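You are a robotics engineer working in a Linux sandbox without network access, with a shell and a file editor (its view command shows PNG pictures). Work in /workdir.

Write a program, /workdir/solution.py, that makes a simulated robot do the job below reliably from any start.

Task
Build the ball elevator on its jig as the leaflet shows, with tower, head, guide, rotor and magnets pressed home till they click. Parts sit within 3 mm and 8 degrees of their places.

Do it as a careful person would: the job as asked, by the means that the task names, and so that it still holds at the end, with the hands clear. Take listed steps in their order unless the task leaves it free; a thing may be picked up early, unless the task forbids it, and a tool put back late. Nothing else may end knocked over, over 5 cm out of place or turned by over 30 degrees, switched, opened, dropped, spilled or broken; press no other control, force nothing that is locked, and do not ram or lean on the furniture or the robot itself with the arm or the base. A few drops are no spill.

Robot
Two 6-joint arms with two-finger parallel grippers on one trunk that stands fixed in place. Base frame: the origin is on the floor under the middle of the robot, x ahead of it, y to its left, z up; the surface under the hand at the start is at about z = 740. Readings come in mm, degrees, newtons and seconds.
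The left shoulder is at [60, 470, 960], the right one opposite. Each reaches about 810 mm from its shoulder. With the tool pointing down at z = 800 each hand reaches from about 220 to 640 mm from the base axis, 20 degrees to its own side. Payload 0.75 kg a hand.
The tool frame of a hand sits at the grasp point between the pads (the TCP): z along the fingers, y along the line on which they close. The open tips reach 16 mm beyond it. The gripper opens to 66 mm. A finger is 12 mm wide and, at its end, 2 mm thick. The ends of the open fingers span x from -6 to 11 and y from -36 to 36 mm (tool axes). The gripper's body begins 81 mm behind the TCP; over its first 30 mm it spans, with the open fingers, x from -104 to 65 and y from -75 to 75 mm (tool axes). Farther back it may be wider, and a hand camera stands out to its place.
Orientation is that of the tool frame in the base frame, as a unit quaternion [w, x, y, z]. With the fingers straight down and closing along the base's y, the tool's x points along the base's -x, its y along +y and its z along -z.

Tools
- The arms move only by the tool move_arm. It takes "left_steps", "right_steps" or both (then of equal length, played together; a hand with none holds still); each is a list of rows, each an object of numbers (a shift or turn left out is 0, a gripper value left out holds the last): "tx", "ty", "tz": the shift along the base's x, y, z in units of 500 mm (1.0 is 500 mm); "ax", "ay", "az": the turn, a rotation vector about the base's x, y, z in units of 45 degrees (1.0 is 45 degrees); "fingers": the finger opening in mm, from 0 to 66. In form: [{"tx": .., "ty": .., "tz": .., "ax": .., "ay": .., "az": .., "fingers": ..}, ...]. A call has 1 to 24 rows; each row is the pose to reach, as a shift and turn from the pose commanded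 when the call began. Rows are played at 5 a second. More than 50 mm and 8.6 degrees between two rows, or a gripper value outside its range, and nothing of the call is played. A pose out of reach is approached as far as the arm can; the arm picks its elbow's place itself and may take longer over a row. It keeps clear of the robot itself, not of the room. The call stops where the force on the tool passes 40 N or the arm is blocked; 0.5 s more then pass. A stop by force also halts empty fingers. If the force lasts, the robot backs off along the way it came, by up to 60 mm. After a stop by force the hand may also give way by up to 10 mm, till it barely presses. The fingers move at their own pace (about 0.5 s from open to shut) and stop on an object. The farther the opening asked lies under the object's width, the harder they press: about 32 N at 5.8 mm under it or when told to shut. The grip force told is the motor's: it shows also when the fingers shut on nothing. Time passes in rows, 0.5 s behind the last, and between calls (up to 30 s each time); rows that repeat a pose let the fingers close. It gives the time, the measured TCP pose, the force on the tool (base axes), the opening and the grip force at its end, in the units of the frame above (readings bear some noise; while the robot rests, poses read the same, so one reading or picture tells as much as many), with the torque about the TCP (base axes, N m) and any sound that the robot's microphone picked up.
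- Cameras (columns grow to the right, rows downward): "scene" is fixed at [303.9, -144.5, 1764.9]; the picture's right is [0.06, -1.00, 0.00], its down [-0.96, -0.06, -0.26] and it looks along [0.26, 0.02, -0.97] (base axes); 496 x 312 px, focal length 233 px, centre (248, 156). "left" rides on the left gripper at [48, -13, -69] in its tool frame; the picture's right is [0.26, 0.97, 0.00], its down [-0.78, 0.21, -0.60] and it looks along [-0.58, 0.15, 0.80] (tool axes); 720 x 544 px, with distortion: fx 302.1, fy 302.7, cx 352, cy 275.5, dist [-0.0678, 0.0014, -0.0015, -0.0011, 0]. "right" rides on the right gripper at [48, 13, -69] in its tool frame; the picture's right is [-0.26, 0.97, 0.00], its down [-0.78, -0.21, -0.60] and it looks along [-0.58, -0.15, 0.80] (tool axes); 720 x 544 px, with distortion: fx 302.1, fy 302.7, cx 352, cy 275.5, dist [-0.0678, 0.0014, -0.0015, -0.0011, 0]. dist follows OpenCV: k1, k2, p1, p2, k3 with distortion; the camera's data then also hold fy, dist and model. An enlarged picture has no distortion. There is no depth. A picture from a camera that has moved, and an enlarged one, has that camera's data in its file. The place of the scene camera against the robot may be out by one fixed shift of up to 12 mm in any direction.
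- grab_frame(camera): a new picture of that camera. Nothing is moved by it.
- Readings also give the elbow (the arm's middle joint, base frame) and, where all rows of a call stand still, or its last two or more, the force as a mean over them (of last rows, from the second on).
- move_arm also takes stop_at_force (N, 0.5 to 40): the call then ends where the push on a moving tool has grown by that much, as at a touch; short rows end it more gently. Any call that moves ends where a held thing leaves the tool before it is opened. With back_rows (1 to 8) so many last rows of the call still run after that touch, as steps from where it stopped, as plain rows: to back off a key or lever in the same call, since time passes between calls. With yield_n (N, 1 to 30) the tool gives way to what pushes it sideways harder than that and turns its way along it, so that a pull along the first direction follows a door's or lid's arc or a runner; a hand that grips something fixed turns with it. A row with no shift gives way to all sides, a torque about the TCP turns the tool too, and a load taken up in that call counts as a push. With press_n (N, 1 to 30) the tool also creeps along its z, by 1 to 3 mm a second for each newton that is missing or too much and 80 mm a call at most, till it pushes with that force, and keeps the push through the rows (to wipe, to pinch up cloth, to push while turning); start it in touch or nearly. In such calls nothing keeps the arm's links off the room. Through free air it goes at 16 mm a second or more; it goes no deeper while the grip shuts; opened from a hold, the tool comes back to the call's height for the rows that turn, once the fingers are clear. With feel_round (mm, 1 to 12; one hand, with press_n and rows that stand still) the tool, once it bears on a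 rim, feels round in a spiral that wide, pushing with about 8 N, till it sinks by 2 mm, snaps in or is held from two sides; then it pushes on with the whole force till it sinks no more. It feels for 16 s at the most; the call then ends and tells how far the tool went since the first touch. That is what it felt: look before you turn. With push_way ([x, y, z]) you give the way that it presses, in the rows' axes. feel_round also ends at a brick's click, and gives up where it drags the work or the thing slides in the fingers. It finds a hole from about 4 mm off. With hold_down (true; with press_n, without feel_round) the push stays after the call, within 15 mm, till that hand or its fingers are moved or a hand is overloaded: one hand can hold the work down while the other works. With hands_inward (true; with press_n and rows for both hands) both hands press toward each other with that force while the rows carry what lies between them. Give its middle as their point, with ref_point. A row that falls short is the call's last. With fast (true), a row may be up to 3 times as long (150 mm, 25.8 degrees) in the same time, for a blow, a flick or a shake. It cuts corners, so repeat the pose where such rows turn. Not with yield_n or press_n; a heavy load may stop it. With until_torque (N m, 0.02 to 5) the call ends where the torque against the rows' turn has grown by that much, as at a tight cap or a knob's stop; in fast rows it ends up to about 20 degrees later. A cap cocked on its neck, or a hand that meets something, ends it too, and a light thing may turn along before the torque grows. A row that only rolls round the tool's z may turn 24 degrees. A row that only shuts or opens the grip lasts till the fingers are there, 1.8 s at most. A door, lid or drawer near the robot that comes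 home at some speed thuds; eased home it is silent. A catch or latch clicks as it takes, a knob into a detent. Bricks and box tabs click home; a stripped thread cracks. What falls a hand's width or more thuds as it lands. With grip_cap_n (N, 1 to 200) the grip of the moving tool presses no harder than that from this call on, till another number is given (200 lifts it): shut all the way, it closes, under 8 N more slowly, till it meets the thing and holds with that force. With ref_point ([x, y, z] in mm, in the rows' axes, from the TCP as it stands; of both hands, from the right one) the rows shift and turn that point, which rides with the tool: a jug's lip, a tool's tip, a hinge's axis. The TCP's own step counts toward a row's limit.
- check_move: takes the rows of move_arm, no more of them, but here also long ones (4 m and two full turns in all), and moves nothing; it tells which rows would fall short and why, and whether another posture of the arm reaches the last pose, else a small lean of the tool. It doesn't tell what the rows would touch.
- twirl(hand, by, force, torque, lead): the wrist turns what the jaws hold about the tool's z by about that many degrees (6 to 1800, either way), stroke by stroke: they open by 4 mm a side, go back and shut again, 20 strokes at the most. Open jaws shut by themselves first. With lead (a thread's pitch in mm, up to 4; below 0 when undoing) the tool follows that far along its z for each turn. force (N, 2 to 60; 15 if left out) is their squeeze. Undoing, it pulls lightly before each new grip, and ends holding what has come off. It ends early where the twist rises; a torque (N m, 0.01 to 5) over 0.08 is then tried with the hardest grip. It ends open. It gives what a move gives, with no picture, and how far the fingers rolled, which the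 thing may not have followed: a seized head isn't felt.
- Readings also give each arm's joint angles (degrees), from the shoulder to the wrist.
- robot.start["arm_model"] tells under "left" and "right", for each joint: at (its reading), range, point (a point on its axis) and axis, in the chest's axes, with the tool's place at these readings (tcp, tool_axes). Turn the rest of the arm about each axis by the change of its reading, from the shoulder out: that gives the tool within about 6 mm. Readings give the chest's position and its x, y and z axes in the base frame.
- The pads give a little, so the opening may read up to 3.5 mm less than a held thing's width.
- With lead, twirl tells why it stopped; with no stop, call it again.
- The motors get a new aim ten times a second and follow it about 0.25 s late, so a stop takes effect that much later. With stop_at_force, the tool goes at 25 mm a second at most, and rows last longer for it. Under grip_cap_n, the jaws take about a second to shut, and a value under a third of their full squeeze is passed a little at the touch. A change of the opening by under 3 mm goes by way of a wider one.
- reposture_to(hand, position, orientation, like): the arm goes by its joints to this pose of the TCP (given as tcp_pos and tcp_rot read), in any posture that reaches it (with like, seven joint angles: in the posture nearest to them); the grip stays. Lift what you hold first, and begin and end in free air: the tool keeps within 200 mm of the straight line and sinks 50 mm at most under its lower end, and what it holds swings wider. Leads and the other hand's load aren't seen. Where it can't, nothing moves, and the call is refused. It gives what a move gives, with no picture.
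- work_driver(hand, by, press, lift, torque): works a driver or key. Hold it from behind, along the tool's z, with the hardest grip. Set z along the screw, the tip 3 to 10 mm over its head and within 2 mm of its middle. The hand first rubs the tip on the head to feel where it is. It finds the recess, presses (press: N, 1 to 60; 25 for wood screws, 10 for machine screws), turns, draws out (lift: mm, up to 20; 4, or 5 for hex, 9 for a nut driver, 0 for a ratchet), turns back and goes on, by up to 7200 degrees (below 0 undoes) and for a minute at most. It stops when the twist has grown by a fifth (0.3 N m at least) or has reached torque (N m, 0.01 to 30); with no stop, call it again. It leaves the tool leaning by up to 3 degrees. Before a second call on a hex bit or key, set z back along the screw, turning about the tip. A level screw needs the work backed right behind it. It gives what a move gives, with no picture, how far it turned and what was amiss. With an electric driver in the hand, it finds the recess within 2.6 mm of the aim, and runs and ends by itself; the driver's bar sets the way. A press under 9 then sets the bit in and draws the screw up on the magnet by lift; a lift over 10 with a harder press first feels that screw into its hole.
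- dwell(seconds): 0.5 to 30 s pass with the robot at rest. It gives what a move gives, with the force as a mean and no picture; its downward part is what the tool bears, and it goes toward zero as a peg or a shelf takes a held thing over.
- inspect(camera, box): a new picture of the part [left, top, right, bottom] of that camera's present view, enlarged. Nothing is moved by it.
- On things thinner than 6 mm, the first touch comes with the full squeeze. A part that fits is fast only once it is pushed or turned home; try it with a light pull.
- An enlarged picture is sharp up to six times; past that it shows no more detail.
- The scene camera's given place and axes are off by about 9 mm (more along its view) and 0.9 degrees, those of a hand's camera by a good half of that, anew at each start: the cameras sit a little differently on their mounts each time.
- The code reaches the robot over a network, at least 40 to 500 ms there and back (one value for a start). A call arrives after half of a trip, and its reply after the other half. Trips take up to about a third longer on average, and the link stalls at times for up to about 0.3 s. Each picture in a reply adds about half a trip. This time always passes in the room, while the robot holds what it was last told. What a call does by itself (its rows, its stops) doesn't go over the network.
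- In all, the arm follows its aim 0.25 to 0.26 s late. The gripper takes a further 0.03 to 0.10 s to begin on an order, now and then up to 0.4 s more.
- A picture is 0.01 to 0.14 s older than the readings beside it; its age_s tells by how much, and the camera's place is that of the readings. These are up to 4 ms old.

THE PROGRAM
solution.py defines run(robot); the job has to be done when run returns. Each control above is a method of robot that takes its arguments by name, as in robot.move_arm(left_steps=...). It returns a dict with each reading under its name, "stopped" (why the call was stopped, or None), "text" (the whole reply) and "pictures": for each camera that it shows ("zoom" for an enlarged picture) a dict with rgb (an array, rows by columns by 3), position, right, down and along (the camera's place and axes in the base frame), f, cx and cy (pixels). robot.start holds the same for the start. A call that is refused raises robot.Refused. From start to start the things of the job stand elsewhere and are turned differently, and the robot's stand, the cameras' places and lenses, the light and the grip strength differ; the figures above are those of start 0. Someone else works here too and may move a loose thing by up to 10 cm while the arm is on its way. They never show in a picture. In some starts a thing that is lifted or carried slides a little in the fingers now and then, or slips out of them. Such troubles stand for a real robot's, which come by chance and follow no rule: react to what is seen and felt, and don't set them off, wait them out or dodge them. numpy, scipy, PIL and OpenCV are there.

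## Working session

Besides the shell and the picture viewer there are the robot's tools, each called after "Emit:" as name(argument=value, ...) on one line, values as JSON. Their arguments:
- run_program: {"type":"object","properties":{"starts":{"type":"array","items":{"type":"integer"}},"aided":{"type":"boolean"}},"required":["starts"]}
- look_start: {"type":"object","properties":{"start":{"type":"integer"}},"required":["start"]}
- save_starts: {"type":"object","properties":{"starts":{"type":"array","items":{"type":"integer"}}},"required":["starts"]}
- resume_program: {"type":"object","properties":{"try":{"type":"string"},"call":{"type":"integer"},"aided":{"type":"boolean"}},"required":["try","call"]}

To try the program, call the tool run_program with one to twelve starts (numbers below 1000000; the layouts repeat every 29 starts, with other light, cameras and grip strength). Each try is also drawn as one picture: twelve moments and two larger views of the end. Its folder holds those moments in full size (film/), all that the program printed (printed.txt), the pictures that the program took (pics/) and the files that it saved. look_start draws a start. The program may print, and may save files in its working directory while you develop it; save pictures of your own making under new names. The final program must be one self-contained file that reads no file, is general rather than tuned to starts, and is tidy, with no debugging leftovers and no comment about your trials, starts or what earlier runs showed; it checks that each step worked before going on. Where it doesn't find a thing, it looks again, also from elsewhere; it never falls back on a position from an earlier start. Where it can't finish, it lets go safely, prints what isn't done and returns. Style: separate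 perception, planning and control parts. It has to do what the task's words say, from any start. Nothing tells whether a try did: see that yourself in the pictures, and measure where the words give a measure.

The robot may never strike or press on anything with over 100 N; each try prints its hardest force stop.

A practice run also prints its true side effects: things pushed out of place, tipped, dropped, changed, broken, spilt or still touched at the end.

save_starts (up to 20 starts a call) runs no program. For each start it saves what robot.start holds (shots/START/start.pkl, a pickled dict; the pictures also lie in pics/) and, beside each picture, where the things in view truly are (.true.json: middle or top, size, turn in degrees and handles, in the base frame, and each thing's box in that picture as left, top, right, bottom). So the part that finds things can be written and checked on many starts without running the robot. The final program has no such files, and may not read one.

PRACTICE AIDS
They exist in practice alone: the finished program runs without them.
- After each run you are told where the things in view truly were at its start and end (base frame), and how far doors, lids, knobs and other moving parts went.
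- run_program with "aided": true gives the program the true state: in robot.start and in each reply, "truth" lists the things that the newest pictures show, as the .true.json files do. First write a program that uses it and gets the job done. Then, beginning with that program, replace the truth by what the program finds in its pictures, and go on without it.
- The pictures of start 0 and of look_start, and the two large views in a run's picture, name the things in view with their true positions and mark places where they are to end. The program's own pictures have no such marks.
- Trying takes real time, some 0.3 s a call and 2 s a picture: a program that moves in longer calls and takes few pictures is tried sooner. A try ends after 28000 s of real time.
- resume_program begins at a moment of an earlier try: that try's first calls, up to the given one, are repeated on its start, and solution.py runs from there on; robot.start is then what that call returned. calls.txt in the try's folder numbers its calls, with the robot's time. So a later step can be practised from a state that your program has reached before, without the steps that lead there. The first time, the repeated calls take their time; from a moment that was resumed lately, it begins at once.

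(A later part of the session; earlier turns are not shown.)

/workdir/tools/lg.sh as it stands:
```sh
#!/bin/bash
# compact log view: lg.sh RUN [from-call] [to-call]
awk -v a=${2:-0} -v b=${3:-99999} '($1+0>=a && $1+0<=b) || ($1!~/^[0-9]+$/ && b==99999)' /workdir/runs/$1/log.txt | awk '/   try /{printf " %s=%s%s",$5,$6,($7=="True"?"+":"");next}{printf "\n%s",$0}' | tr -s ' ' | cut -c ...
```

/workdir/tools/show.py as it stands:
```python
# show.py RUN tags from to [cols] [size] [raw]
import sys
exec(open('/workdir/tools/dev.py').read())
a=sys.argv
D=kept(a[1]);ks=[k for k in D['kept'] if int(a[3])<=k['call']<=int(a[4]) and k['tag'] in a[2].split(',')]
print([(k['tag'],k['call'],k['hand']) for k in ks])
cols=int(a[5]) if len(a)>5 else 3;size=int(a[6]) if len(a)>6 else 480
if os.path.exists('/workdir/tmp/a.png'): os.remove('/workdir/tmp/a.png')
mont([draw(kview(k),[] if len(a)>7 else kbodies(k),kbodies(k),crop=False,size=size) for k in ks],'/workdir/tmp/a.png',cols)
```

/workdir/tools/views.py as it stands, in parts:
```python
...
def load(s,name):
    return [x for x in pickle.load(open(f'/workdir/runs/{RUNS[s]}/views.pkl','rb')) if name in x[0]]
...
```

```bash
cd /workdir && cat src/50_space.py | sed -n 1,130p; cat tools/dev.py | head -60; sed -n 130,215p src/55_grasps.py
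```

```text
# ======================================================================================================
# Planning: free space, paths and places to look from
# ======================================================================================================

def blocks(*sizes, turns=(0,)):
    """Boxes (x0, x1, y0, y1, z0, z1), each repeated at these turns about z, as their poses and half sizes."""
    sizes = np.reshape(sizes, (-1, 3, 2))
    return [(turn(Z * angle) @ pose(size.mean(1)), np.ptp(size, axis=1) / 2) for size in sizes for angle in turns]


TRAY_BULK = blocks((-110, 110, -110, 110, -20, 4)) + blocks((107, 110, -110, 110, 0, 10), turns=(0, 90, 180, 270))
BULK = {
    "jig": blocks((-75, 75, -55, 55, 0, 9)) + blocks((45, 75, -55, 55, 0, 14), (-75, 75, 29.5, 55, 0, 14), turns=(0, 180)),
    "foot": blocks((-34, 45, -29, 29, 0, 14), (-45, -34, -20, 20, 0, 14)),
    "tower": blocks((-14.5, 14.5, -21, 21, 0, 62.3), (-10, 10, -14, 14, -9.3, 0)),
    "cover": blocks((0, 2.7, -13, 13, 0, 34), (0, 9.4, -13, 13, 23.4, 34)),
    "motor": blocks((0, 13.5, -8, 8, -8, 8), (13.5, 33.4, -10, 10, -8, 8), (-10.3, 0, -2, 2, -2, 2)),
    "head": blocks((-11.5, 11.5, -21, 21, -8, 20), (-14, 12.5, -17, 17, 20, 38), (-21.5, 15, -16, 24, 38, 56.8)),
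    "guide": blocks((-20, 10, -7.5, 5.9, 0, 13.2), (-27, -16, -14, 0, 0, 13.2), (-31, -22, -28, -12, 0, 13.2),
                    (-8, 8, -4, 4, -8, 0)),
    "rotor": blocks((0, 42, -5, 5, 0, 9.6), (40.5, 55.5, -7.5, 7.5, 0, 9.6), (0, 8, -5, 5, 0, 22.7), turns=(0, 120, 240)),
    "magnet": blocks((-5, 5, -5, 5, 0, 15)),
    "dark tray": TRAY_BULK + blocks((64, 77, 35.5, 73, 0, 19)),
    "white tray": TRAY_BULK + blocks((24, 86, 38, 90, 0, 13), *((x - 8, x + 8, y - 8, y + 8, 0, 9) for x, y in RINGS)),
    "leaflet": [(shift(-29, 0, 132) @ turn(Y * 27) @ shift(15), np.array([20, 214, 152]))],
    "table": blocks((-600, 400, -700, -615, 0, 900), (390, 500, -700, 900, 0, 900), (-200, 400, 740, 1200, 0, 150)),
}
PLATFORM = (pose((0, 0, 700)), np.array([178, 640, 136]))
FAR = 40.0


def finger_points():
    """Points all over one finger's end."""
    tip, root = FINGER_END[[0, 7]], FINGER_END[[8, 15]]
    points = []
    for share in (0, 0.06, 0.13, 0.22, 0.33, 0.46, 0.62, 0.8, 1):
        low, high = tip + share * (root - tip)
        xs, ys = (np.linspace(low[k], high[k], int((high[k] - low[k]) / (4.5 + 6 * share)) + 2) for k in (0, 1))
        points += [(x, y, low[2], 0) for x in xs for y in ys if x in xs[[0, -1]] or y in ys[[0, -1]]]
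    return np.array(points)


FINGER_BALLS = np.vstack([finger_points(), [(x, 15, -45, 14) for x in (-12, 2, 15)], [(x, 12, -68, 14) for x in (-10, 8)]])
BODY_BALLS = np.array([(-2, y, -91, 21) for y in (-59, -36, -12, 12, 36, 59)] + [(0, 0, z, 36) for z in (-130, -165, -200)]
                      + [(x, y, z, 22) for x, z in ((-93, -114), (-72, -122)) for y in (-8, 8)] + [(-48, 0, -122, 20)])


def hand_balls(limb, opening, load=None):
    """The gripper as balls (x, y, z, radius) in the tool frame, with a load given as its shape and pose in the hand."""
    finger = FINGER_BALLS + (0, opening / 2, 0, 0)
    balls = [finger, finger * (1, -1, 1, 1), BODY_BALLS]
    if limb is not None:
        balls += [np.r_[apply(limb.mount, (0, 0, -14)), 15], np.r_[apply(limb.mount, (0, 22, -6)), 13]]
    if load is not None:
        balls.append(np.pad(apply(load[1], load[0].skin), ((0, 0), (0, 1))))
    return np.vstack(balls)


def placed(balls, tools):
    """The balls for each of a stack of tool poses."""
    centres = balls[:, :3] @ np.swapaxes(tools[:, :3, :3], 1, 2) + tools[:, None, :3, 3]
    return np.concatenate([centres, np.broadcast_to(balls[:, 3:], centres.shape[:2] + (1,))], -1).astype(np.float32)


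def link_balls(places):
    """Upper arm and forearm as balls, for a stack of joint places."""
    share = np.linspace(0, 1, 7)[:, None]
    centres = np.concatenate([places[:, k, None] * (1 - share) + places[:, k + 1, None] * share for k in (1, 2)], 1)
    return np.concatenate([centres, np.broadcast_to(np.repeat([55, 38], 7)[:, None], centres.shape[:2] + (1,))], -1)


def box_distance(points, T, half):
    beyond = np.abs((points - T[:3, 3]) @ T[:3, :3]) - half
    return norm(np.maximum(beyond, 0), axis=-1) + np.minimum(beyond.max(-1), 0)


class Space:
    """What an arm has to keep clear of: the table, the robot's platform, these things, and the other arm's balls."""

    def __init__(self, things, balls=None):
        self.groups = []
        for boxes in [[PLATFORM]] + [[(thing.T @ T, half) for T, half in BULK[thing.kind]] for thing in things]:
            middles, spans = np.array([T[:3, 3] for T, _ in boxes]), np.array([np.abs(T[:3, :3]) @ h for T, h in boxes])
            self.groups.append(((middles - spans).min(0), (middles + spans).max(0), boxes))
        self.balls = None if balls is None else np.vstack([balls[balls[:, 3] > 0], balls[balls[:, 3] == 0][::2] + (0, 0, 0, 3)])

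    def gaps(self, balls, enough=FAR, table=True):
        """The clearance of each ball; more than enough isn't told."""
        flat = balls.reshape(-1, 4)
        (x, y, z), reach = np.ascontiguousarray(flat[:, :3].T), flat[:, 3] + enough
        gaps = np.minimum(z - flat[:, 3] - TABLE * table, enough)
        for low, high, boxes in self.groups:
            near = np.flatnonzero((z - reach < high[2]) & (x + reach > low[0]) & (x - reach < high[0])
                                  & (y + reach > low[1]) & (y - reach < high[1]))
            if len(near):
                distance = np.min([box_distance(flat[near, :3], T, half) for T, half in boxes], 0)
                gaps[near] = np.minimum(gaps[near], distance - flat[near, 3])
        if self.balls is not None:
            for radius in np.unique(self.balls[:, 3]):
                centres = self.balls[self.balls[:, 3] == radius, :3]
                near = np.flatnonzero((y + reach + radius > centres[:, 1].min()) & (y - reach - radius < centres[:, 1].max())
                                      & (z + reach + radius > centres[:, 2].min()))
                distance = cKDTree(centres).query(flat[near, :3])[0] - radius
                gaps[near] = np.minimum(gaps[near], distance - flat[near, 3])
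        return gaps.reshape(balls.shape[:-1])

    def clearance(self, limb, postures, balls, enough=FAR):
        """The least clearance of the arm in each posture; its bulky parts are asked to keep a little more."""
        tools, places, _ = limb.links(np.atleast_2d(postures))
        hand = placed(balls, tools)
        both = np.concatenate([hand, np.float32(link_balls(places)[:, 4:])], 1)
        extra = 0.3 * both[0, :, 3]
        both[..., 3] += extra
        housing = hand[:, balls[:, 0] < -60]
        forearm = unit(places[:, 2] - places[:, 3])[:, None]
        away = housing[..., :3] - places[:, None, 3]
        own = norm(away - forearm * np.maximum((away * forearm).sum(-1, keepdims=True), 0), axis=-1) - housing[..., 3]
        return np.where(own.min(1) < 42, -1.0, self.gaps(both, enough).min(1))


def arm_balls(limb, q, balls):
    """A whole arm as balls in the base frame."""
    tools, places, _ = limb.links(q[None])
    return np.vstack([placed(balls, tools)[0], link_balls(places)[0]])


def joined(stations, step):
    """Postures along straight joint moves through the stations, so close that the hand moves about step mm."""
    path = [stations[0][None]]
import sys,glob,pickle,time,os
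sys.path.insert(0,'/workdir/tools')
for f in sorted(glob.glob('/workdir/src/*.py')): exec(compile(open(f).read(),f,'exec'))
from mont import mont,Image
from views import load,upright
from truth import truth
np.set_printoptions(precision=2,suppress=True,linewidth=200)
def campose(c):
    u,_,v=np.linalg.svd(np.stack([c['right'],c['down'],c['along']],1));return pose(c['position'],u@v)
def draw(view,bodies,others=(),zoom=1,crop=True,size=None):
    img=cv2.resize(view.rgb,None,fx=zoom,fy=zoom,interpolation=cv2.INTER_CUBIC);allp=[]
    for b in bodies:
        t=Trace(view,b,others,2000)
        if len(t)<8: continue
        t.search(4);_,bel=t.misses(max(2,.45*t.scale));allp.append(t.pixels)
        for p,w in zip(t.pixels,bel): cv2.circle(img,tuple(np.rint(((p+.5)*zoom-.5)*16).astype(int)),18,(255,0,255) if w>.2 else (255,0,0),-1,cv2.LINE_AA,4)
    if crop and allp:
        p=np.vstack(allp);c=(p.min(0)+p.max(0))/2*zoom;r=((p.max(0)-p.min(0)).max()/2+25)*zoom
        im=Image.fromarray(img).crop((int(c[0]-r),int(c[1]-r),int(c[0]+r),int(c[1]+r)))
        return im.resize((size,size),Image.LANCZOS) if size else im
    im=Image.fromarray(img)
    return im.resize((size,int(size*im.height/im.width)),Image.LANCZOS) if size else im

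def toolpose(r,h): q=list(r[h+'_tcp_rot']);return pose(r[h+'_tcp_pos'],Rotation.from_quat(q[1:]+q[:1]).as_matrix())
def undist(c):
    K=np.array([[c['f'],0,c['cx']-.5],[0,c['fy'],c['cy']-.5],[0,0,1]]);K2=K.copy();K2[1,1]=c['f']
    return {**c,'rgb':cv2.undistort(c['rgb'],K,np.array(c['dist']),None,K2)}
def plot(series,w=800,h=150,lim=None,label=''):
    im=np.full((h,w,3),255,np.uint8);lo,hi=lim or (min(np.min(s) for s in series),max(np.max(s) for s in series))
    for g in np.arange(np.ceil(lo),hi,1): im[int((hi-g)/(hi-lo)*(h-1))]=200 if g else 120
    for s,c in zip(series,[(255,0,0),(0,0,255),(0,150,0),(0,0,0),(200,120,0),(200,0,200)]):
        cv2.polylines(im,[np.int32(np.c_[np.linspace(0,w-1,len(s)),(hi-np.asarray(s))/(hi-lo)*(h-1)])],False,c,1,cv2.LINE_AA)
    cv2.putText(im,label,(3,12),0,.45,(0,0,0));im[-1]=0;im[:,-1]=0;return Image.fromarray(im)
def log(*a): print(*["%.2f"%x if isinstance(x,(float,np.floating)) else x for x in a])
def keep(*a,**k): pass
def kept(run):
    D=pickle.load(open(f'/workdir/runs/{run}/kept.pkl','rb')) if os.path.exists(f'/workdir/runs/{run}/kept.pkl') else {'kept':[]}
    if os.path.exists(f'/workdir/runs/{run}/kept.stream'):
        f=open(f'/workdir/runs/{run}/kept.stream','rb')
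        while f.peek(1): D['kept'].append(pickle.load(f))
    return D
def kview(k):
    cam=Body(k['camera']);sc=[Body(T,HAND_BODY if w=='hand' else finger_shape(round(w))) for T,w in k['screens']]
    v=View(dict(rgb=cv2.imdecode(k['jpg'],1),f=k['f'],cx=k['middle'][0]+.5,cy=k['middle'][1]+.5),cam,None,k['reading'],sc);v.hand=k['hand'];return v
def kbodies(k): return [Thing(n,T) for n,T in k['bodies']]
NAMES={'elevator jig':'jig','elevator foot':'foot','motor cover':'cover','gear motor':'motor','elevator tower':'tower','chute head':'head','curved ball guide':'guide','three-armed rotor':'rotor','rod magnet':'magnet','elevator parts tray':'dark tray','rotor parts tray':'white tray','ball elevator leaflet':'leaflet'}
def mytruth(D):
    tj=[t for t in D['truth'] if 'jig' in t['name']][0];J=D['jig'];W=pose([*J[:2,3],740],axes_from(Z,J[:3,1]))@inverse(pose([*tj['centre'][:2],740])@turn(Z*tj['yaw']))
    return [(NAMES[t['name']],apply(W,t['centre']),t['yaw']+turn_of(W)[2],t['tilt']) for t in D['truth'] if t['name'] in NAMES]
def start_of(s): return pickle.load(open(f'/workdir/shots/{s}/start.pkl','rb'))
def layout(s):
    out=[]
    for t in truth(s):
        k=NAMES.get(t['name'])
        if k in('jig','white tray','dark tray'): out.append(Thing(k,shift(*t['centre'][:2],740)@turn(Z*t['yaw'])))
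    return sorted(out,key=lambda t:t.kind!='jig')+[Thing('leaflet',shift(max(754,out[0].T[0,3]+210),-60,740))]
def state(run,name):
    class U(pickle.Unpickler):
        def persistent_load(self, p): return None if p[0] == 'r' else SHAPES[p[1]] if p[0] == 's' else globals()[p[1]]
    j=U(open(glob.glob(f'/workdir/runs/{run}/state_{name}.pkl')[0], 'rb')).load()[0]
        """The fees are for putting the part in with each limb; it isn't set down where the reserved things are to go."""
        self.limbs, self.part, self.kind, self.holds = limbs, part, part.kind, grasps(part.kind)
        others = [thing for thing in things if thing is not part]
        self.space, self.things, self.stops = Space(others), others + list(reserved), None
        self.host, self.seat, self.at_seat, self.seat_fees = host, None, np.zeros((2, len(self.holds.costs))), fees
        if host is not None:
            self.seat = host.T @ seat
            swayed = [Thing(host.kind, pose(self.seat[:3, :3] @ sway) @ host.T) for sway in self.SWAY * heading(range(0, 360, 90))]
            self.seat_space = Space(others + swayed)
            self.at_seat = np.array([self.seat_costs(limb, self.holds)[0] + fee for limb, fee in zip(limbs, fees)])
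            self.at_seat += np.where(self.holds.costs < ONLY_TO_CARRY, self.holds.costs / 2, np.inf)

    def seat_costs(self, limb, holds, least=0.2):
        return hold_costs(limb, self.kind, holds, self.seat, self.seat[:3, 2], self.seat_space, least)

    def lying_costs(self, T, space):
        return np.array([hold_costs(limb, self.kind, self.holds, T, Z, space)[0] for limb in self.limbs]) + self.holds.costs / 2

    def taking_costs(self):
        return self.lying_costs(self.part.T, self.space)

    def lay_out_stops(self):
        shape = SHAPES[self.kind]
        period = {"rotor": 120, "magnet": 180}.get(self.kind, 360)
        self.stops, self.fees = zip(*[(pose(spot) @ turn(Z * yaw) @ rest, self.DETOUR + fee)
                                      for spot in free_spots(self.things, 0.85 * shape.radius, self.WISHES)
                                      for rest, fee in steady_rests(self.kind)
                                      for yaw in range(0, 30 if self.kind == "magnet" and not fee else period, 30)])
        self.at_stops, self.checked = np.array([self.lying_costs(T, None) for T in self.stops]), set()

    def best_stop(self, arrival):
        """The cost and index of the best stop, by a function that gives the cost of getting the part to each."""
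        if self.stops is None:
            self.lay_out_stops()
        while True:
            onward = (self.at_stops + self.at_seat).min((1, 2)) + self.fees
            by_another = (self.at_stops + onward[:, None, None]).min(0)
            totals = arrival() + np.minimum(onward, (self.at_stops + by_another).min((1, 2)) + self.fees)
            best = totals.argmin()
            if best in self.checked:
                return totals[best], best
            self.at_stops[best] = self.lying_costs(self.stops[best], self.space)
            self.checked.add(best)

    def first_hold(self, shunned):
        """Which limb takes the part, by which grasp, and with which turn of the part; or None."""
        taking = self.taking_costs() + shunned
        totals = taking + (np.inf if self.seat is None else self.at_seat)
        if totals.min() > taking.min() + self.at_seat.min() + self.DETOUR + 1:
            cost, stop = self.best_stop(lambda: (self.at_stops + taking).min((1, 2)))
            if cost < totals.min():
                totals = self.at_stops[stop] + taking
        if np.isinf(totals.min()):
            return None
        side, index = np.unravel_index(totals.argmin(), totals.shape)
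        log("   route", self.kind, totals.min(), taking[side, index], self.at_seat[side, index], "best", taking.min(1), self.at_seat.min(1))
        return side, index, hold_costs(self.limbs[side], self.kind, self.holds, self.part.T, Z, self.space)[1][index]

    def goal(self, limb, in_hand, width, may_fit):
        """The pose to which to bring the part as it is held, and whether that is its seat."""
        hold = Grasps(inverse(in_hand)[None], np.array([width]), np.zeros(1))
        if may_fit and self.seat is not None:
            (direct,), (twist,) = self.seat_costs(limb, hold, -0.6)
            if direct + self.seat_fees[self.limbs.index(limb)] < self.at_seat.min() + self.DETOUR + 2:
                return self.seat @ twist, True
        if self.stops is None:
            self.lay_out_stops()
        arrivals = [hold_costs(limb, self.kind, hold, T, Z, self.space) for T in self.stops]
        cost, stop = self.best_stop(lambda: np.concatenate([costs for costs, _ in arrivals]))
        if np.isinf(cost):
            raise Setback("nowhere to take the %s as it is held" % self.kind)
        return self.stops[stop] @ arrivals[stop][1][0], False


def approach(kind, height):
    """A part's pose against its seat as it comes in; motor and head come from the front a little, to miss the cover."""
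    ahead = np.interp(height - JOINS[kind].depth, (-1.3, 2.5, 6, 27), (0, 0.95, 4.5, 7)) * (kind in ("motor", "head"))
    return shift(-ahead, 0, height)


class Hole:
    """Where a join's hole is likely to be, against where it is seen."""

    SPOTS = np.array(list(itertools.product(np.linspace(-2.2, 2.2, 23), repeat=2)))

    def __init__(self, join):
```

```bash
cd /workdir && export OMP_NUM_THREADS=1; cat > tmp/f.py <<'E'
import pickle,sys,numpy as np
np.set_printoptions(precision=1,suppress=True,linewidth=200)
M=pickle.load(open(f'/workdir/runs/{sys.argv[1]}/moves.pkl','rb'))
for c,_,k,r in M:
    if int(sys.argv[2])<=c<=int(sys.argv[3]): print(c,*[(h[0],r[h+'_tcp_pos'],r[h+'_contact_force'],r[h+'_torque']) for h in('left','right')])
E
python3 tmp/f.py 047_start40 728 742; python3 tools/show.py 047_start40 line 720 756 4 | tail -2
```

```text
728 ('l', [413.3, 3.9, 856.2], [-2.9, 4.9, 0.0], [0.01, 0.06, -0.03]) ('r', [461.7, -72.7, 803.2], [0.7, -0.5, -0.1], [0.02, 0.06, 0.01])
729 ('l', [414.1, 0.6, 856.8], [-4.6, 8.2, 0.1], [-0.15, -0.08, -0.06]) ('r', [461.7, -72.8, 803.2], [1.1, 0.5, -0.4], [0.0, 0.08, 0.01])
730 ('l', [414.1, -0.2, 856.5], [-5.2, 8.9, -0.4], [-0.15, -0.09, -0.04]) ('r', [461.7, -72.8, 803.2], [1.3, 0.6, -0.1], [0.03, 0.05, 0.01])
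731 ('l', [413.8, -1.5, 856.6], [-5.1, 8.1, -0.4], [-0.12, -0.04, -0.03]) ('r', [461.7, -72.9, 803.1], [1.2, 1.0, 0.7], [0.07, 0.1, 0.04])
732 ('l', [414.1, -2.2, 856.5], [-5.1, 9.5, 0.8], [-0.09, -0.05, -0.02]) ('r', [461.8, -72.9, 803.1], [0.5, 2.2, 1.2], [0.0, 0.06, 0.06])
733 ('l', [414.3, -2.6, 856.4], [-4.4, 8.6, 0.6], [-0.01, 0.01, -0.04]) ('r', [461.8, -72.9, 803.0], [2.8, 1.1, 2.5], [0.19, 0.19, 0.16])
734 ('l', [414.9, -3.9, 856.6], [-5.0, 8.0, -0.3], [-0.14, -0.05, -0.04]) ('r', [461.8, -72.8, 803.0], [1.8, 1.8, 1.4], [0.26, 0.19, 0.1])
735 ('l', [414.5, -5.3, 856.8], [-5.4, 8.5, -0.9], [-0.15, -0.1, -0.05]) ('r', [461.7, -72.8, 803.0], [2.0, 1.9, 2.1], [0.23, 0.16, 0.07])
736 ('l', [414.4, -6.7, 856.7], [-5.0, 8.4, -0.8], [-0.13, -0.09, -0.01]) ('r', [461.7, -72.8, 803.0], [2.1, 1.4, 1.4], [0.26, 0.14, 0.07])
737 ('l', [414.5, -7.3, 856.3], [-6.9, 10.2, 0.4], [-0.09, -0.11, -0.07]) ('r', [461.7, -72.8, 803.0], [2.9, 0.8, 0.8], [0.36, 0.22, 0.16])
738 ('l', [414.5, -7.7, 856.5], [-6.1, 9.0, 1.3], [-0.01, -0.03, -0.03]) ('r', [461.7, -72.9, 803.0], [2.6, 0.4, 0.2], [0.36, 0.25, 0.18])
739 ('l', [414.5, -8.5, 857.1], [-5.8, 13.1, 1.8], [0.1, 0.07, -0.02]) ('r', [461.7, -72.8, 803.0], [1.7, -5.5, 0.7], [0.24, 0.2, 0.13])
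740 ('l', [414.5, -8.8, 857.2], [-6.5, 12.7, 2.1], [0.06, 0.05, -0.04]) ('r', [461.7, -72.9, 803.0], [2.9, -4.2, 0.7], [0.32, 0.19, 0.23])
741 ('l', [414.2, -9.4, 857.6], [-8.7, 17.4, 2.3], [-0.08, -0.06, -0.02]) ('r', [461.8, -72.9, 803.0], [3.3, -8.2, 2.3], [0.28, 0.27, 0.25])
742 ('l', [414.5, -5.4, 857.0], [6.6, -9.2, -2.2], [0.14, 0.02, 0.05]) ('r', [461.8, -72.9, 803.1], [0.0, 0.4, 1.0], [-0.1, 0.08, 0.02])
[('line', 725, 'left'), ('line', 725, 'left'), ('line', 744, 'left'), ('line', 744, 'left'), ('line', 754, 'left'), ('line', 754, 'left')]
```

View /workdir/tmp/a.png

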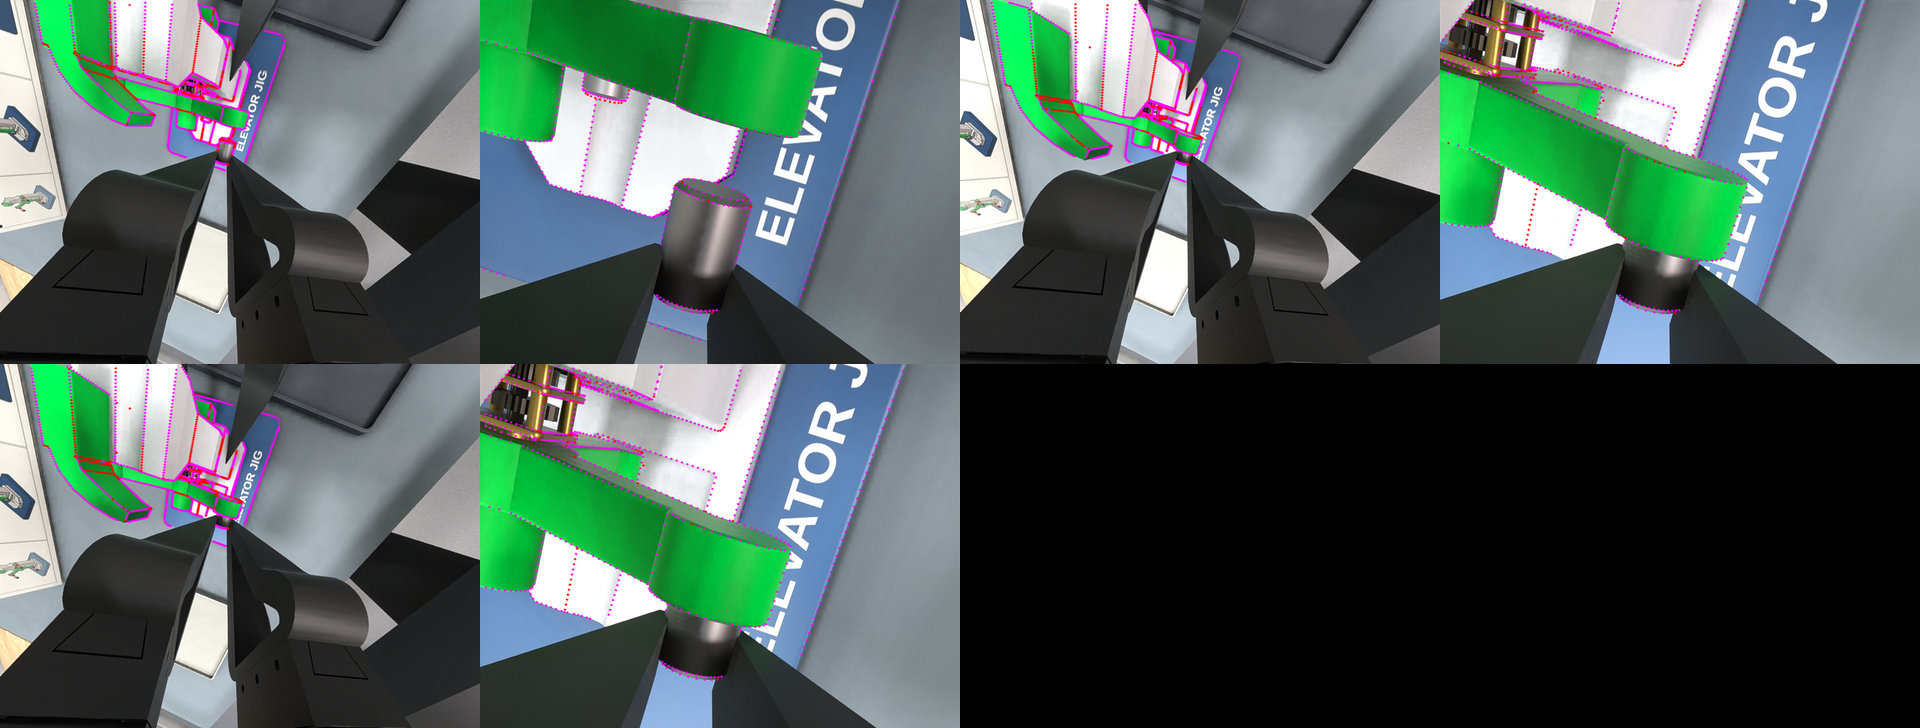

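```bash
cd /workdir && export OMP_NUM_THREADS=1; timeout 300 python3 tmp/jam.py 047 | cut -c1-130; python3 tools/show.py 047_start40 line 712 720 3 | tail -1
```

```text
7:33 709 lo h-1.8 gap5.5 zz-0.87 tilt1,-1 after [-0.2, -1.1] [-0.1, 0.0] 2N-2.1/1.1/0.2 SNAP POP 
7:33 816 lo h0.6 gap4.8 zz-0.87 tilt0,-1 after [0.1, -0.0] [-0.4, 0.1] 3N-0.4/0.2/0.4 
7:33 1071 lo h-3.6 gap1.9 zz-0.76 tilt1,-0 after [-0.1, 0.5] [-0.0, -0.0] 3N-3.5/0.7/0.3 SNAP 
7:33 1196 up h-5.3 gap4.4 zz-0.98 tilt0,-1 after [-1.1, 2.6] [0.2, 0.4] 2N-4.6/2.8/0.4 SNAP 
7:33 1333 up h0.5 gap1.1 zz-0.18 tilt-2,-2 after [0.0, 0.4] [0.4, 0.8] 3N-2.6/0.3/0.3 
7:34 866 lo h-2.5 gap1.2 zz-0.64 tilt0,-1 after [0.7, 0.9] [-0.4, -0.3] 2N-2.8/1.6/-0.2 SNAP 
7:34 960 up h-2.7 gap5.8 zz-0.98 tilt1,-1 after [-0.1, -0.1] [-0.0, -0.0] 0N-2.3/0.1/0.3 SNAP 
7:34 1026 up h-0.7 gap7.0 zz-0.94 tilt0,1 after [0.6, 0.7] [0.1, 0.4] 3N-5.2/0.5/-0.1 SNAP 
7:35 833 lo h1.2 gap3.9 zz-0.60 tilt-1,1 after [0.4, -0.7] [-0.2, -0.6] 1N-4.1/0.3/0.1 
7:35 1102 lo h1.9 gap4.2 zz-0.78 tilt-1,1 after [1.2, 0.5] [0.7, -0.8] 2N-4.3/1.3/0.2 
7:35 1251 lo h-2.5 gap2.5 zz-0.79 tilt-1,1 after [0.2, -0.8] [-0.0, -0.3] 1N-2.4/0.7/0.3 SNAP 
7:35 1343 up h-3.0 gap5.9 zz-0.99 tilt-1,-0 after [-0.4, 1.0] [0.3, 0.1] 0N-2.4/0.9/0.3 SNAP 
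7:35 1434 up h-4.2 gap5.5 zz-0.99 tilt-1,-1 after [0.8, -0.5] [-0.0, 0.1] 2N-4.4/1.0/-0.0 SNAP 
7:37 871 lo h-2.8 gap0.3 zz-0.74 tilt-2,-1 after [2.9, 0.8] [0.7, -0.6] 3N-4.0/1.3/0.1 
7:37 1087 lo h-0.6 gap7.5 zz-0.92 tilt3,1 after [-1.7, -0.1] [0.3, 0.5] 3N-1.6/1.9/-0.1 SNAP 
7:37 1180 up h-2.3 gap3.1 zz-0.87 tilt-1,1 after [-0.1, 0.2] [-0.1, -0.2] 2N-2.9/0.4/-0.3 SNAP 
7:37 1243 up h-1.9 gap5.8 zz-0.98 tilt-2,-0 after [0.2, 1.0] [0.0, 0.1] 2N-3.3/0.9/-0.5 SNAP 
7:38 836 lo h-0.6 gap-0.7 zz-0.32 tilt6,-4 after [-1.1, -1.0] [-3.2, 1.2] 3N-3.8/1.9/0.5 
7:39 829 lo h-2.1 gap2.5 zz-0.87 tilt2,1 after [-0.5, -0.1] [-0.1, -0.1] 2N-2.2/0.6/0.2 SNAP 
7:39 886 up h-1.6 gap4.1 zz-0.94 tilt-1,1 after [1.0, -0.5] [-0.0, -0.1] 0N-1.9/0.9/0.0 SNAP 
7:39 975 up h-2.4 gap3.8 zz-0.98 tilt-0,-0 after [-0.2, -0.2] [0.3, 0.1] 2N-2.3/0.3/0.0 SNAP 
7:40 679 lo h-0.7 gap2.8 zz-0.87 tilt2,-1 after [-1.1, -0.0] [0.2, 0.0] 2N-0.4/1.1/0.2 SNAP 
7:40 744 up h0.5 gap2.5 zz-0.17 tilt-0,0 after [0.4, -0.2] [-1.7, 0.5] 3N-4.2/0.8/0.1 
7:40 1103 up h0.6 gap1.3 zz-0.18 tilt-0,-0 after [0.3, 0.1] [-0.2, 1.5] 2N-4.8/1.0/0.0 
7:41 815 lo h-1.1 gap5.2 zz-0.94 tilt0,-0 after [-0.7, -0.3] [-0.0, 0.3] 3N-1.1/0.7/0.0 SNAP 
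7:41 927 up h-0.1 gap0.7 zz-0.94 tilt-0,-0 after [0.9, 0.5] [-0.2, -0.0] 0N0.2/0.9/0.1 SNAP 
7:41 1025 up h0.5 gap2.3 zz-0.53 tilt-1,-1 after [0.1, -0.4] [-2.6, -0.4] 3N-3.1/2.1/-0.0 
7:46 769 lo h-1.9 gap3.6 zz-0.87 tilt-1,0 after [-1.4, -0.6] [-0.1, 0.4] 2N-1.8/1.0/0.2 SNAP 
7:46 834 up h1.3 gap3.9 zz-0.94 tilt2,-0 after [-0.0, 0.4] [2.3, 0.4] 1N-4.0/1.5/0.0 
7:46 906 up h-3.1 gap2.1 zz-0.87 tilt0,0 after [-0.4, -1.3] [0.3, 0.1] 2N-3.1/1.6/0.1 SNAP 
[('line', 714, 'right'), ('line', 714, 'right'), ('line', 718, 'right'), ('line', 718, 'right')]
```

```bash
cd /workdir && export OMP_NUM_THREADS=1; for s in 29 43 36 38; do echo "=== $s"; c=$(grep -m1 SETBACK runs/047_start$s/log.txt | awk '{print $1}'); W=190 tools/lg.sh 047_start$s $((c-32)) $((c+25)) | tail -16; done
```

```text
=== 29
 q=75/76
 486 990 78 line up 0.87 [-1.7 -0.4 -0.7] q=77/78
 492 999 79 line up 0.86 [-1.9 0.6 -0.6] [ 0.2 -0.3 -0.1 -0.3 -0. 0.1] he2=76 he0=73 he1=81 t=.4,.7,-1.7 t=-.1,-.7,.8 t=.6,.2,.2 e=-.1,-.0,.0 e=.0,.3,-.6 e=.7,.2,-2.2 0N=5.4/0.3 2N=5.1/0.3 4
 506 1023 79 FED head [ 0.1 0.6 0.3 -0.1 0.2 -0.7] 2 0
 513 1038 80 audit 2 mot -1 z-0.0 0.0/0 foo 84 z-0.2 0.5/0 tow 66 z0.1 0.4/0 hea 91 z0.7 0.7/1 cov 92 z0.2 0.5/2
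 513 1038 80 SAVED 513
 513 1038 81 SETBACK the guide can't be reached
 513 1038 81 SAVED 513 jig=0.97/0.68 jig=0.97/0.67 jig=0.99/0.72 jig=0.87/0.66 jig=0.95/0.61
 524 1069 82 jig at [ 357.26 -122.84] 150.16
 534 1096 84 audit 2 mot -1 z0.0 0.0/0 foo 90 z-0.3 0.6/0 tow 79 z0.2 0.2/0 hea 87 z0.6 0.6/1 cov 93 z0.1 0.6/2
 534 1096 84 SAVED 534
 534 1096 84 SETBACK the guide can't be reached
 534 1096 84 SAVED 534 jig=0.95/0.70 jig=0.96/0.67

=== 43
 520 856 101 glance rotor 0.80 [ 0.38 -0.07 0.38] 0.25 t=.4,.3,-.1
 524 861 101 gripped rotor 14.40 15.70 [-0.62 -0.29 0.07 -0.14 0.14 0.1 ] q=61/92
 526 863 101 hold rotor 14.40 [ 0.6 -0.3 -0.2 -0.4 0.2 0. ]
 526 863 101 SET DOWN [375. 378.2 740. ] q=36/81
 528 866 101 hold rotor 14.40 [-0.1 -0.1 0.7 -0.6 -0.1 4.1] 0N=6.3/2.2 0N=5.4/1.9 0N=5.5/1.3 2N=5.4/1.0
 542 885 102 poses rotor [0.91 0.31 0.22 0.03 0.02]
 542 885 102 pinpoint rotor 0.91 [0.2, 0.15] [374.46 378.77 740. ] rise 0.18
 542 885 103 SAVED 542
 542 885 104 SETBACK the guide can't be reached
 542 885 104 SAVED 542 jig=0.98/0.67 jig=0.99/0.70 jig=0.99/0.56 jig=0.98/0.72 jig=0.99/0.67
 552 909 105 jig at [ 359.78 -157.36] -12.29
 562 928 106 audit 2 mot -1 z-0.0 0.0/0 cov 91 z-0.1 0.9/0 foo 88 z-0.1 0.4/0 hea 94 z0.3 0.5/0 tow 84 z-0.3 0.5/0
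 562 928 106 SAVED 562
 562 928 108 SETBACK the guide can't be reached
 562 928 108 SAVED 562 jig=0.97/0.64 jig=0.99/0.70

=== 36
 586 998 99 route guide 5.23 2.01 3.22 best [2.3 1.65] [1.2 0.62]
 586 998 99 PICK guide right [-0.98 0. -0.17] [0. 1. 0.] 13.30
 590 1008 99 glance guide 0.87 [-1.38 1.11 0.98] 0.66 t=1.3,.3,.3
 593 1012 100 glance guide 0.81 [ 0.66 -0.69 0.46] 0.21 t=.8,.3,.7
 597 1018 100 gripped guide 12.20 13.30 [-1.08 0.23 -0.72 -0.03 -0.15 0.11] q=65/94
 599 1021 100 hold guide 12.20 [-0.3 -0.4 0.5 0.3 1. -0.1] q=94/94
 604 1027 100 line up 0.00 [-0. -0. -0.] 
 604 1027 100 SETBACK the elevator isn't where it was
 604 1027 100 SAVED 604 jig=0.98/0.63 jig=0.99/0.65 jig=0.95/0.67 jig=0.71/0.49 jig=1.00/0.64
 616 1056 102 jig at [ 441.22 -104.95] -80.96
 622 1069 103 audit 2 mot -1 z-0.0 0.0/0 cov -1 z0.3 0.4/0 foo 79 z-0.1 0.5/0 tow 83 z-0.2 0.2/1 hea 81 z0.8 0.9/3
 622 1069 103 SAVED 622 q=87/92
 626 1075 103 line up 0.00 [-0. -0. -0.] 
 627 1077 103 SETBACK the elevator isn't where it was
 627 1077 103 SAVED 627

=== 38
 870 1696 126 hold magnet 8.50 [ 1.9 -1.2 -5. 0.2 -6.4 -0. ]
 872 1696 127 line up 0.89 [-2.4 -0.3 -1.4] t=-.4,-.3,-1.0 e=.4,-.6,-.0 e=-.1,-.3,-1.3 e=-.4,-.7,-2.5 0N=4.2/0.7/0.1 2N=3.5/1.2/0.2 2N=3.5/1.1/0.5 3N=3.4/1.2/0.5
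 884 1716 127 line up 0.68 [-2.3 0.1 -2.5] 
 884 1716 127 FED magnet [-1.3 -0.9 2.5 2.1 2.1 -0. ] 5 1 0N=3.0/2.4/0.1 2N=2.9/2.4/0.2 3N=2.7/2.6/0.3
 890 1724 128 line up 0.68 [-2.5 0.1 -3. ] 
 890 1724 128 FED magnet [-2.3 -1. 2. 2.6 2.6 -0.2] 5 1 q=53 q=51/80
 892 1727 129 hold magnet 8.50 [ 1. -0. 0.7 0.4 14.1 0.9]
 894 1727 129 line up 0.83 [-2.5 0.2 -2.6] 
 898 1738 129 SETBACK the magnet has turned in the fingers
 898 1738 129 SAVED 898 jig=1.00/0.58 jig=1.00/0.49 jig=0.81/0.41 jig=0.98/0.60 jig=0.99/0.57
 910 1770 131 jig at [457.9 -20.53] -90.20
 914 1780 133 audit 4 mot -1 z-1.1 1.1/7 rot 97 z1.2 1.2/1 cov 92 z0.0 0.4/1 foo 91 z-0.3 0.6/1 tow 79 z0.2 0.3/1 gui 95 z-0.2 0.2/1 hea 81 z1.8 2.0/8
 914 1780 133 SAVED 914
 914 1780 133 SETBACK nowhere to take the magnet as it is held
 914 1780 133 SAVED 914 jig=0.96/0.69 jig=0.98/0.49 jig=0.44/0.49 jig=0.98/0.45
```

```bash
cd /workdir && cat src/57_site.py; sed -n 215,249p src/55_grasps.py; sed -n 60,80p tools/dev.py
```

```text
# ======================================================================================================
# Planning: where the jig has to stand for both arms to work on it
# ======================================================================================================

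def blueprint(T):
    """The jig at this pose and the parts on it, in the order of building."""
    things = [Thing("jig", T)]
    for kind in PARTS:
        host = next(thing for thing in things if thing.kind == JOINS[kind].host)
        place = sum(thing.kind == kind for thing in things)
        things.append(Thing(kind, turn(Z * 120 * place) @ JOINS[kind].seat, host))
    return things


def clear_grasps(limb, part, others):
    """The tool poses in which a part can be put in among these other things, and their costs."""
    holds, space, found = grasps(part.kind), Space(others), []
    for twist in same_ways(part.kind)[:24:2] if part.kind == "magnet" else same_ways(part.kind):
        for tool, width, cost in zip(part.T @ twist @ holds.tools, holds.widths, holds.costs):
            if cost < ONLY_TO_CARRY and space.gaps(placed(hand_balls(limb, width + 6) * (1, 1, 1, 1.3), tool[None]), 5).min() > 1:
                found.append((tool, cost / 2 + 0.5 * (1 + tool[2, 2]) + 0.5 * (1 + tool[:3, 2] @ part.T[:3, 2])))
    return [np.array(column) for column in zip(*found)]


def on_table(places):
    """Poses on the table for a stack of (x, y, yaw)."""
    return poses(np.insert(places[..., :2], 2, TABLE, axis=-1), spin(2, places[..., 2]))


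def jig_gaps(places, points):
    """How far the jig, at each of these places, stays from the nearest of the points, seen from above."""
    local = (points[:, :2] - places[..., None, :2]) @ spin(2, places[..., 2])[..., :2, :2]
    return (norm(np.maximum(np.abs(local) - (67.5, 47.5), 0), axis=-1) - 7.5).min(-1)


class Site:
    """Judges places (x, y, yaw) of the jig by how well the arms reach all that has to be done on it."""

    def __init__(self, limbs):
        self.limbs, things = limbs, blueprint(pose(MIDDLE))
        self.steps = [clear_grasps(limbs[0], part, things[:count]) for count, part in enumerate(things) if count]
        self.steadying = clear_grasps(limbs[0], things[2], things[:2] + things[3:])

    def reach(self, places, tools, costs):
        """For each limb and place, the cost of the best of these tool poses."""
        stations = (on_table(places) @ pose(-MIDDLE))[:, None, None] @ np.stack([tools, tools @ shift(z=-STAND_OFF)], 1)
        rooms = np.array([limb.room(limb.posture(stations)).min(-1) for limb in self.limbs])
        return np.where(rooms > 2, costs + 12 / (np.abs(rooms) + 1), np.inf).min(-1)

    def costs(self, places):
        steadying = self.reach(places, *self.steadying)[::-1]
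        return sum((self.reach(places, *step) + (steadying if kind in LEVEL else 0)).min(0) for kind, step in zip(PARTS, self.steps))

    def way(self, jig, things):
        """The jig's poses on the way to the best place, and the loose parts in that way; none if it may stay."""
        here = np.r_[jig.T[:2, 3], turn_of(jig.T)[2]]
        table = next(thing for thing in things if thing.kind == "table")
        walls = np.vstack([apply(thing.T, oblong_edges(110, 110, 12)[0]) for thing in things if "tray" in thing.kind]
                          + [apply(table.T, [(-385, y, 0) for y in range(-300, 400, 20)])])
        parts = [thing for thing in things if thing.kind in PARTS]
        goals = np.array(list(itertools.product(range(280, 501, 20), range(-200, 141, 15), here[2] + np.arange(-140, 141, 10))))
        goals = goals[jig_gaps(goals, walls) > 6]
        prices = 3 + norm(goals[:, :2] - here[:2], axis=1) / 90 + np.abs(goals[:, 2] - here[2]) / 50
        prices += np.concatenate([self.costs(batch) for batch in np.array_split(goals, 40)])
        best = self.costs(here[None])[0], [], []
        shares = np.linspace(0, 1, 21)[:, None]
        for index in np.argsort(prices)[:400]:
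            for powers in ((1, 1, 1), (1, 1, 3), (3, 3, 1)):
                if prices[index] < best[0]:
                    path = here + (goals[index] - here) * shares ** powers
                    gaps = jig_gaps(path, walls)
                    blockers = [part for part in parts if self.blocks(jig_gaps(path, apply(part.T, part.shape.skin)))]
                    total = prices[index] + 3 * len(blockers) + 0.1 * max(powers) + 0.5 * max(0, min(gaps[0], 8) - gaps.min())
                    if total < best[0] and gaps.min() > min(gaps[0], 0) - 4:
                        best = total, on_table(path), blockers
        return best[1:]

    @staticmethod
    def blocks(gaps):
        return gaps[-1] < 14 or gaps.min() < min(8, gaps[0] - 1)


def jig_hold(limbs, path, space):
    """The limb and grasp that take the jig best along these poses, and how many of them they manage."""
    holds, options = grasps("jig"), []
    for (side, limb), index in itertools.product(enumerate(limbs), range(len(holds.costs))):
        tools = path @ holds.tools[index]
        costs, postures = reach_costs(limb, tools, Z)
        good = np.isfinite(costs) & np.r_[True, np.abs(np.diff(postures[:, 0], axis=0)).max(1) < 40]
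        if good[0]:
            balls = hand_balls(limb, holds.widths[index] + 14)
            good &= space.clearance(limb, postures[:, 0], balls, 5) > 4
            count = np.argmin(np.r_[good, False])
            if count > 2:
                options.append((costs[:count].max() + holds.costs[index] + 8 * (1 + tools[0, 2, 2]) - count / 4, side, index, count))
    if not options:
        raise Setback("the jig can't be reached")
    return min(options, key=first)[1:]
    def __init__(self, join):
        self.leeway, self.force = np.array(join.leeway), join.force
        self.belief, self.tried = (1 + np.sum(self.SPOTS ** 2, axis=1) / 0.8) ** -2, None

    def chances(self, spot):
        return np.exp(-np.sum(((self.SPOTS - spot) / self.leeway) ** 4, axis=1))

    def likeliest(self):
        return max(self.SPOTS, key=lambda spot: self.belief @ self.chances(spot))

    def missed(self):
        if self.tried is not None:
            self.belief, self.tried = self.belief * (1 - 0.7 * self.chances(self.tried)), None


def rake_stroke(limbs, part, things, length=55):
    """A stroke with the fingertips that draws a part to a handier place: the limb, the opening and the tool poses; or None."""
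    space, own = Space([thing for thing in things if thing is not part]), Space([part])
    skin, middle = apply(part.T, part.shape.skin), apply(part.T, part.shape.middle)
    options = []
    for side, azimuth, lean, roll in itertools.product((0, 1), range(0, 360, 30), (0, 25, 40, 52), (1, -1)):
        limb, way = limbs[side], heading(azimuth)
        opening = 0.35 * np.ptp(skin @ np.cross(Z, way))
        balls = hand_balls(limb, opening)
        tool = pose(np.r_[middle[:2], skin[:, 2].min() + 4 + lean / 15], axes_from(heading(azimuth + 180, lean - 90), roll * np.cross(Z, way)))
        starts = np.array([pose(-way * back) @ tool @ pose(-PAD) for back in range(110, 0, -3)])
        start = starts[max(0, np.argmax(own.gaps(placed(balls, starts), 2).min(1) < 1) - 3)]
        tools = np.array([pose(way * along + Z * up) @ start for along, up in
                          ((-8, 45), (0, 0), (length / 2, 0), (length + 8, 0), (length - 4, 6), (length - 12, 45))])
        postures = limb.posture(tools)
        if limb.room(postures).min() > 0 and space.clearance(limb, postures, balls, 2).min() > 1:
            rooms = [space.gaps(np.pad(skin + way * along + Z, ((0, 0), (0, 1))), 25, False).min() for along in range(11, length + 1, 11)]
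            reach = min(norm((middle + way * length - each.shoulder)[:2]) for each in limbs)
            options.append((abs(reach - 450) / 25 - rooms[-1] / 10 + 5 * np.sum(np.less(rooms, 0)) + lean / 60, side, opening, tools))
    return min(options, key=first)[1:] if options else None
    j=U(open(glob.glob(f'/workdir/runs/{run}/state_{name}.pkl')[0], 'rb')).load()[0]
    if not hasattr(j,'caught'): j.caught,j.pops_reckoned,j.rig.snaps,j.rig.pops,j.rig.time=set(j.built),0,j.rig.catches,0,0
    return j
def get(b,kind,i=0): return [t for t in b.things if t.kind==kind][i]
```

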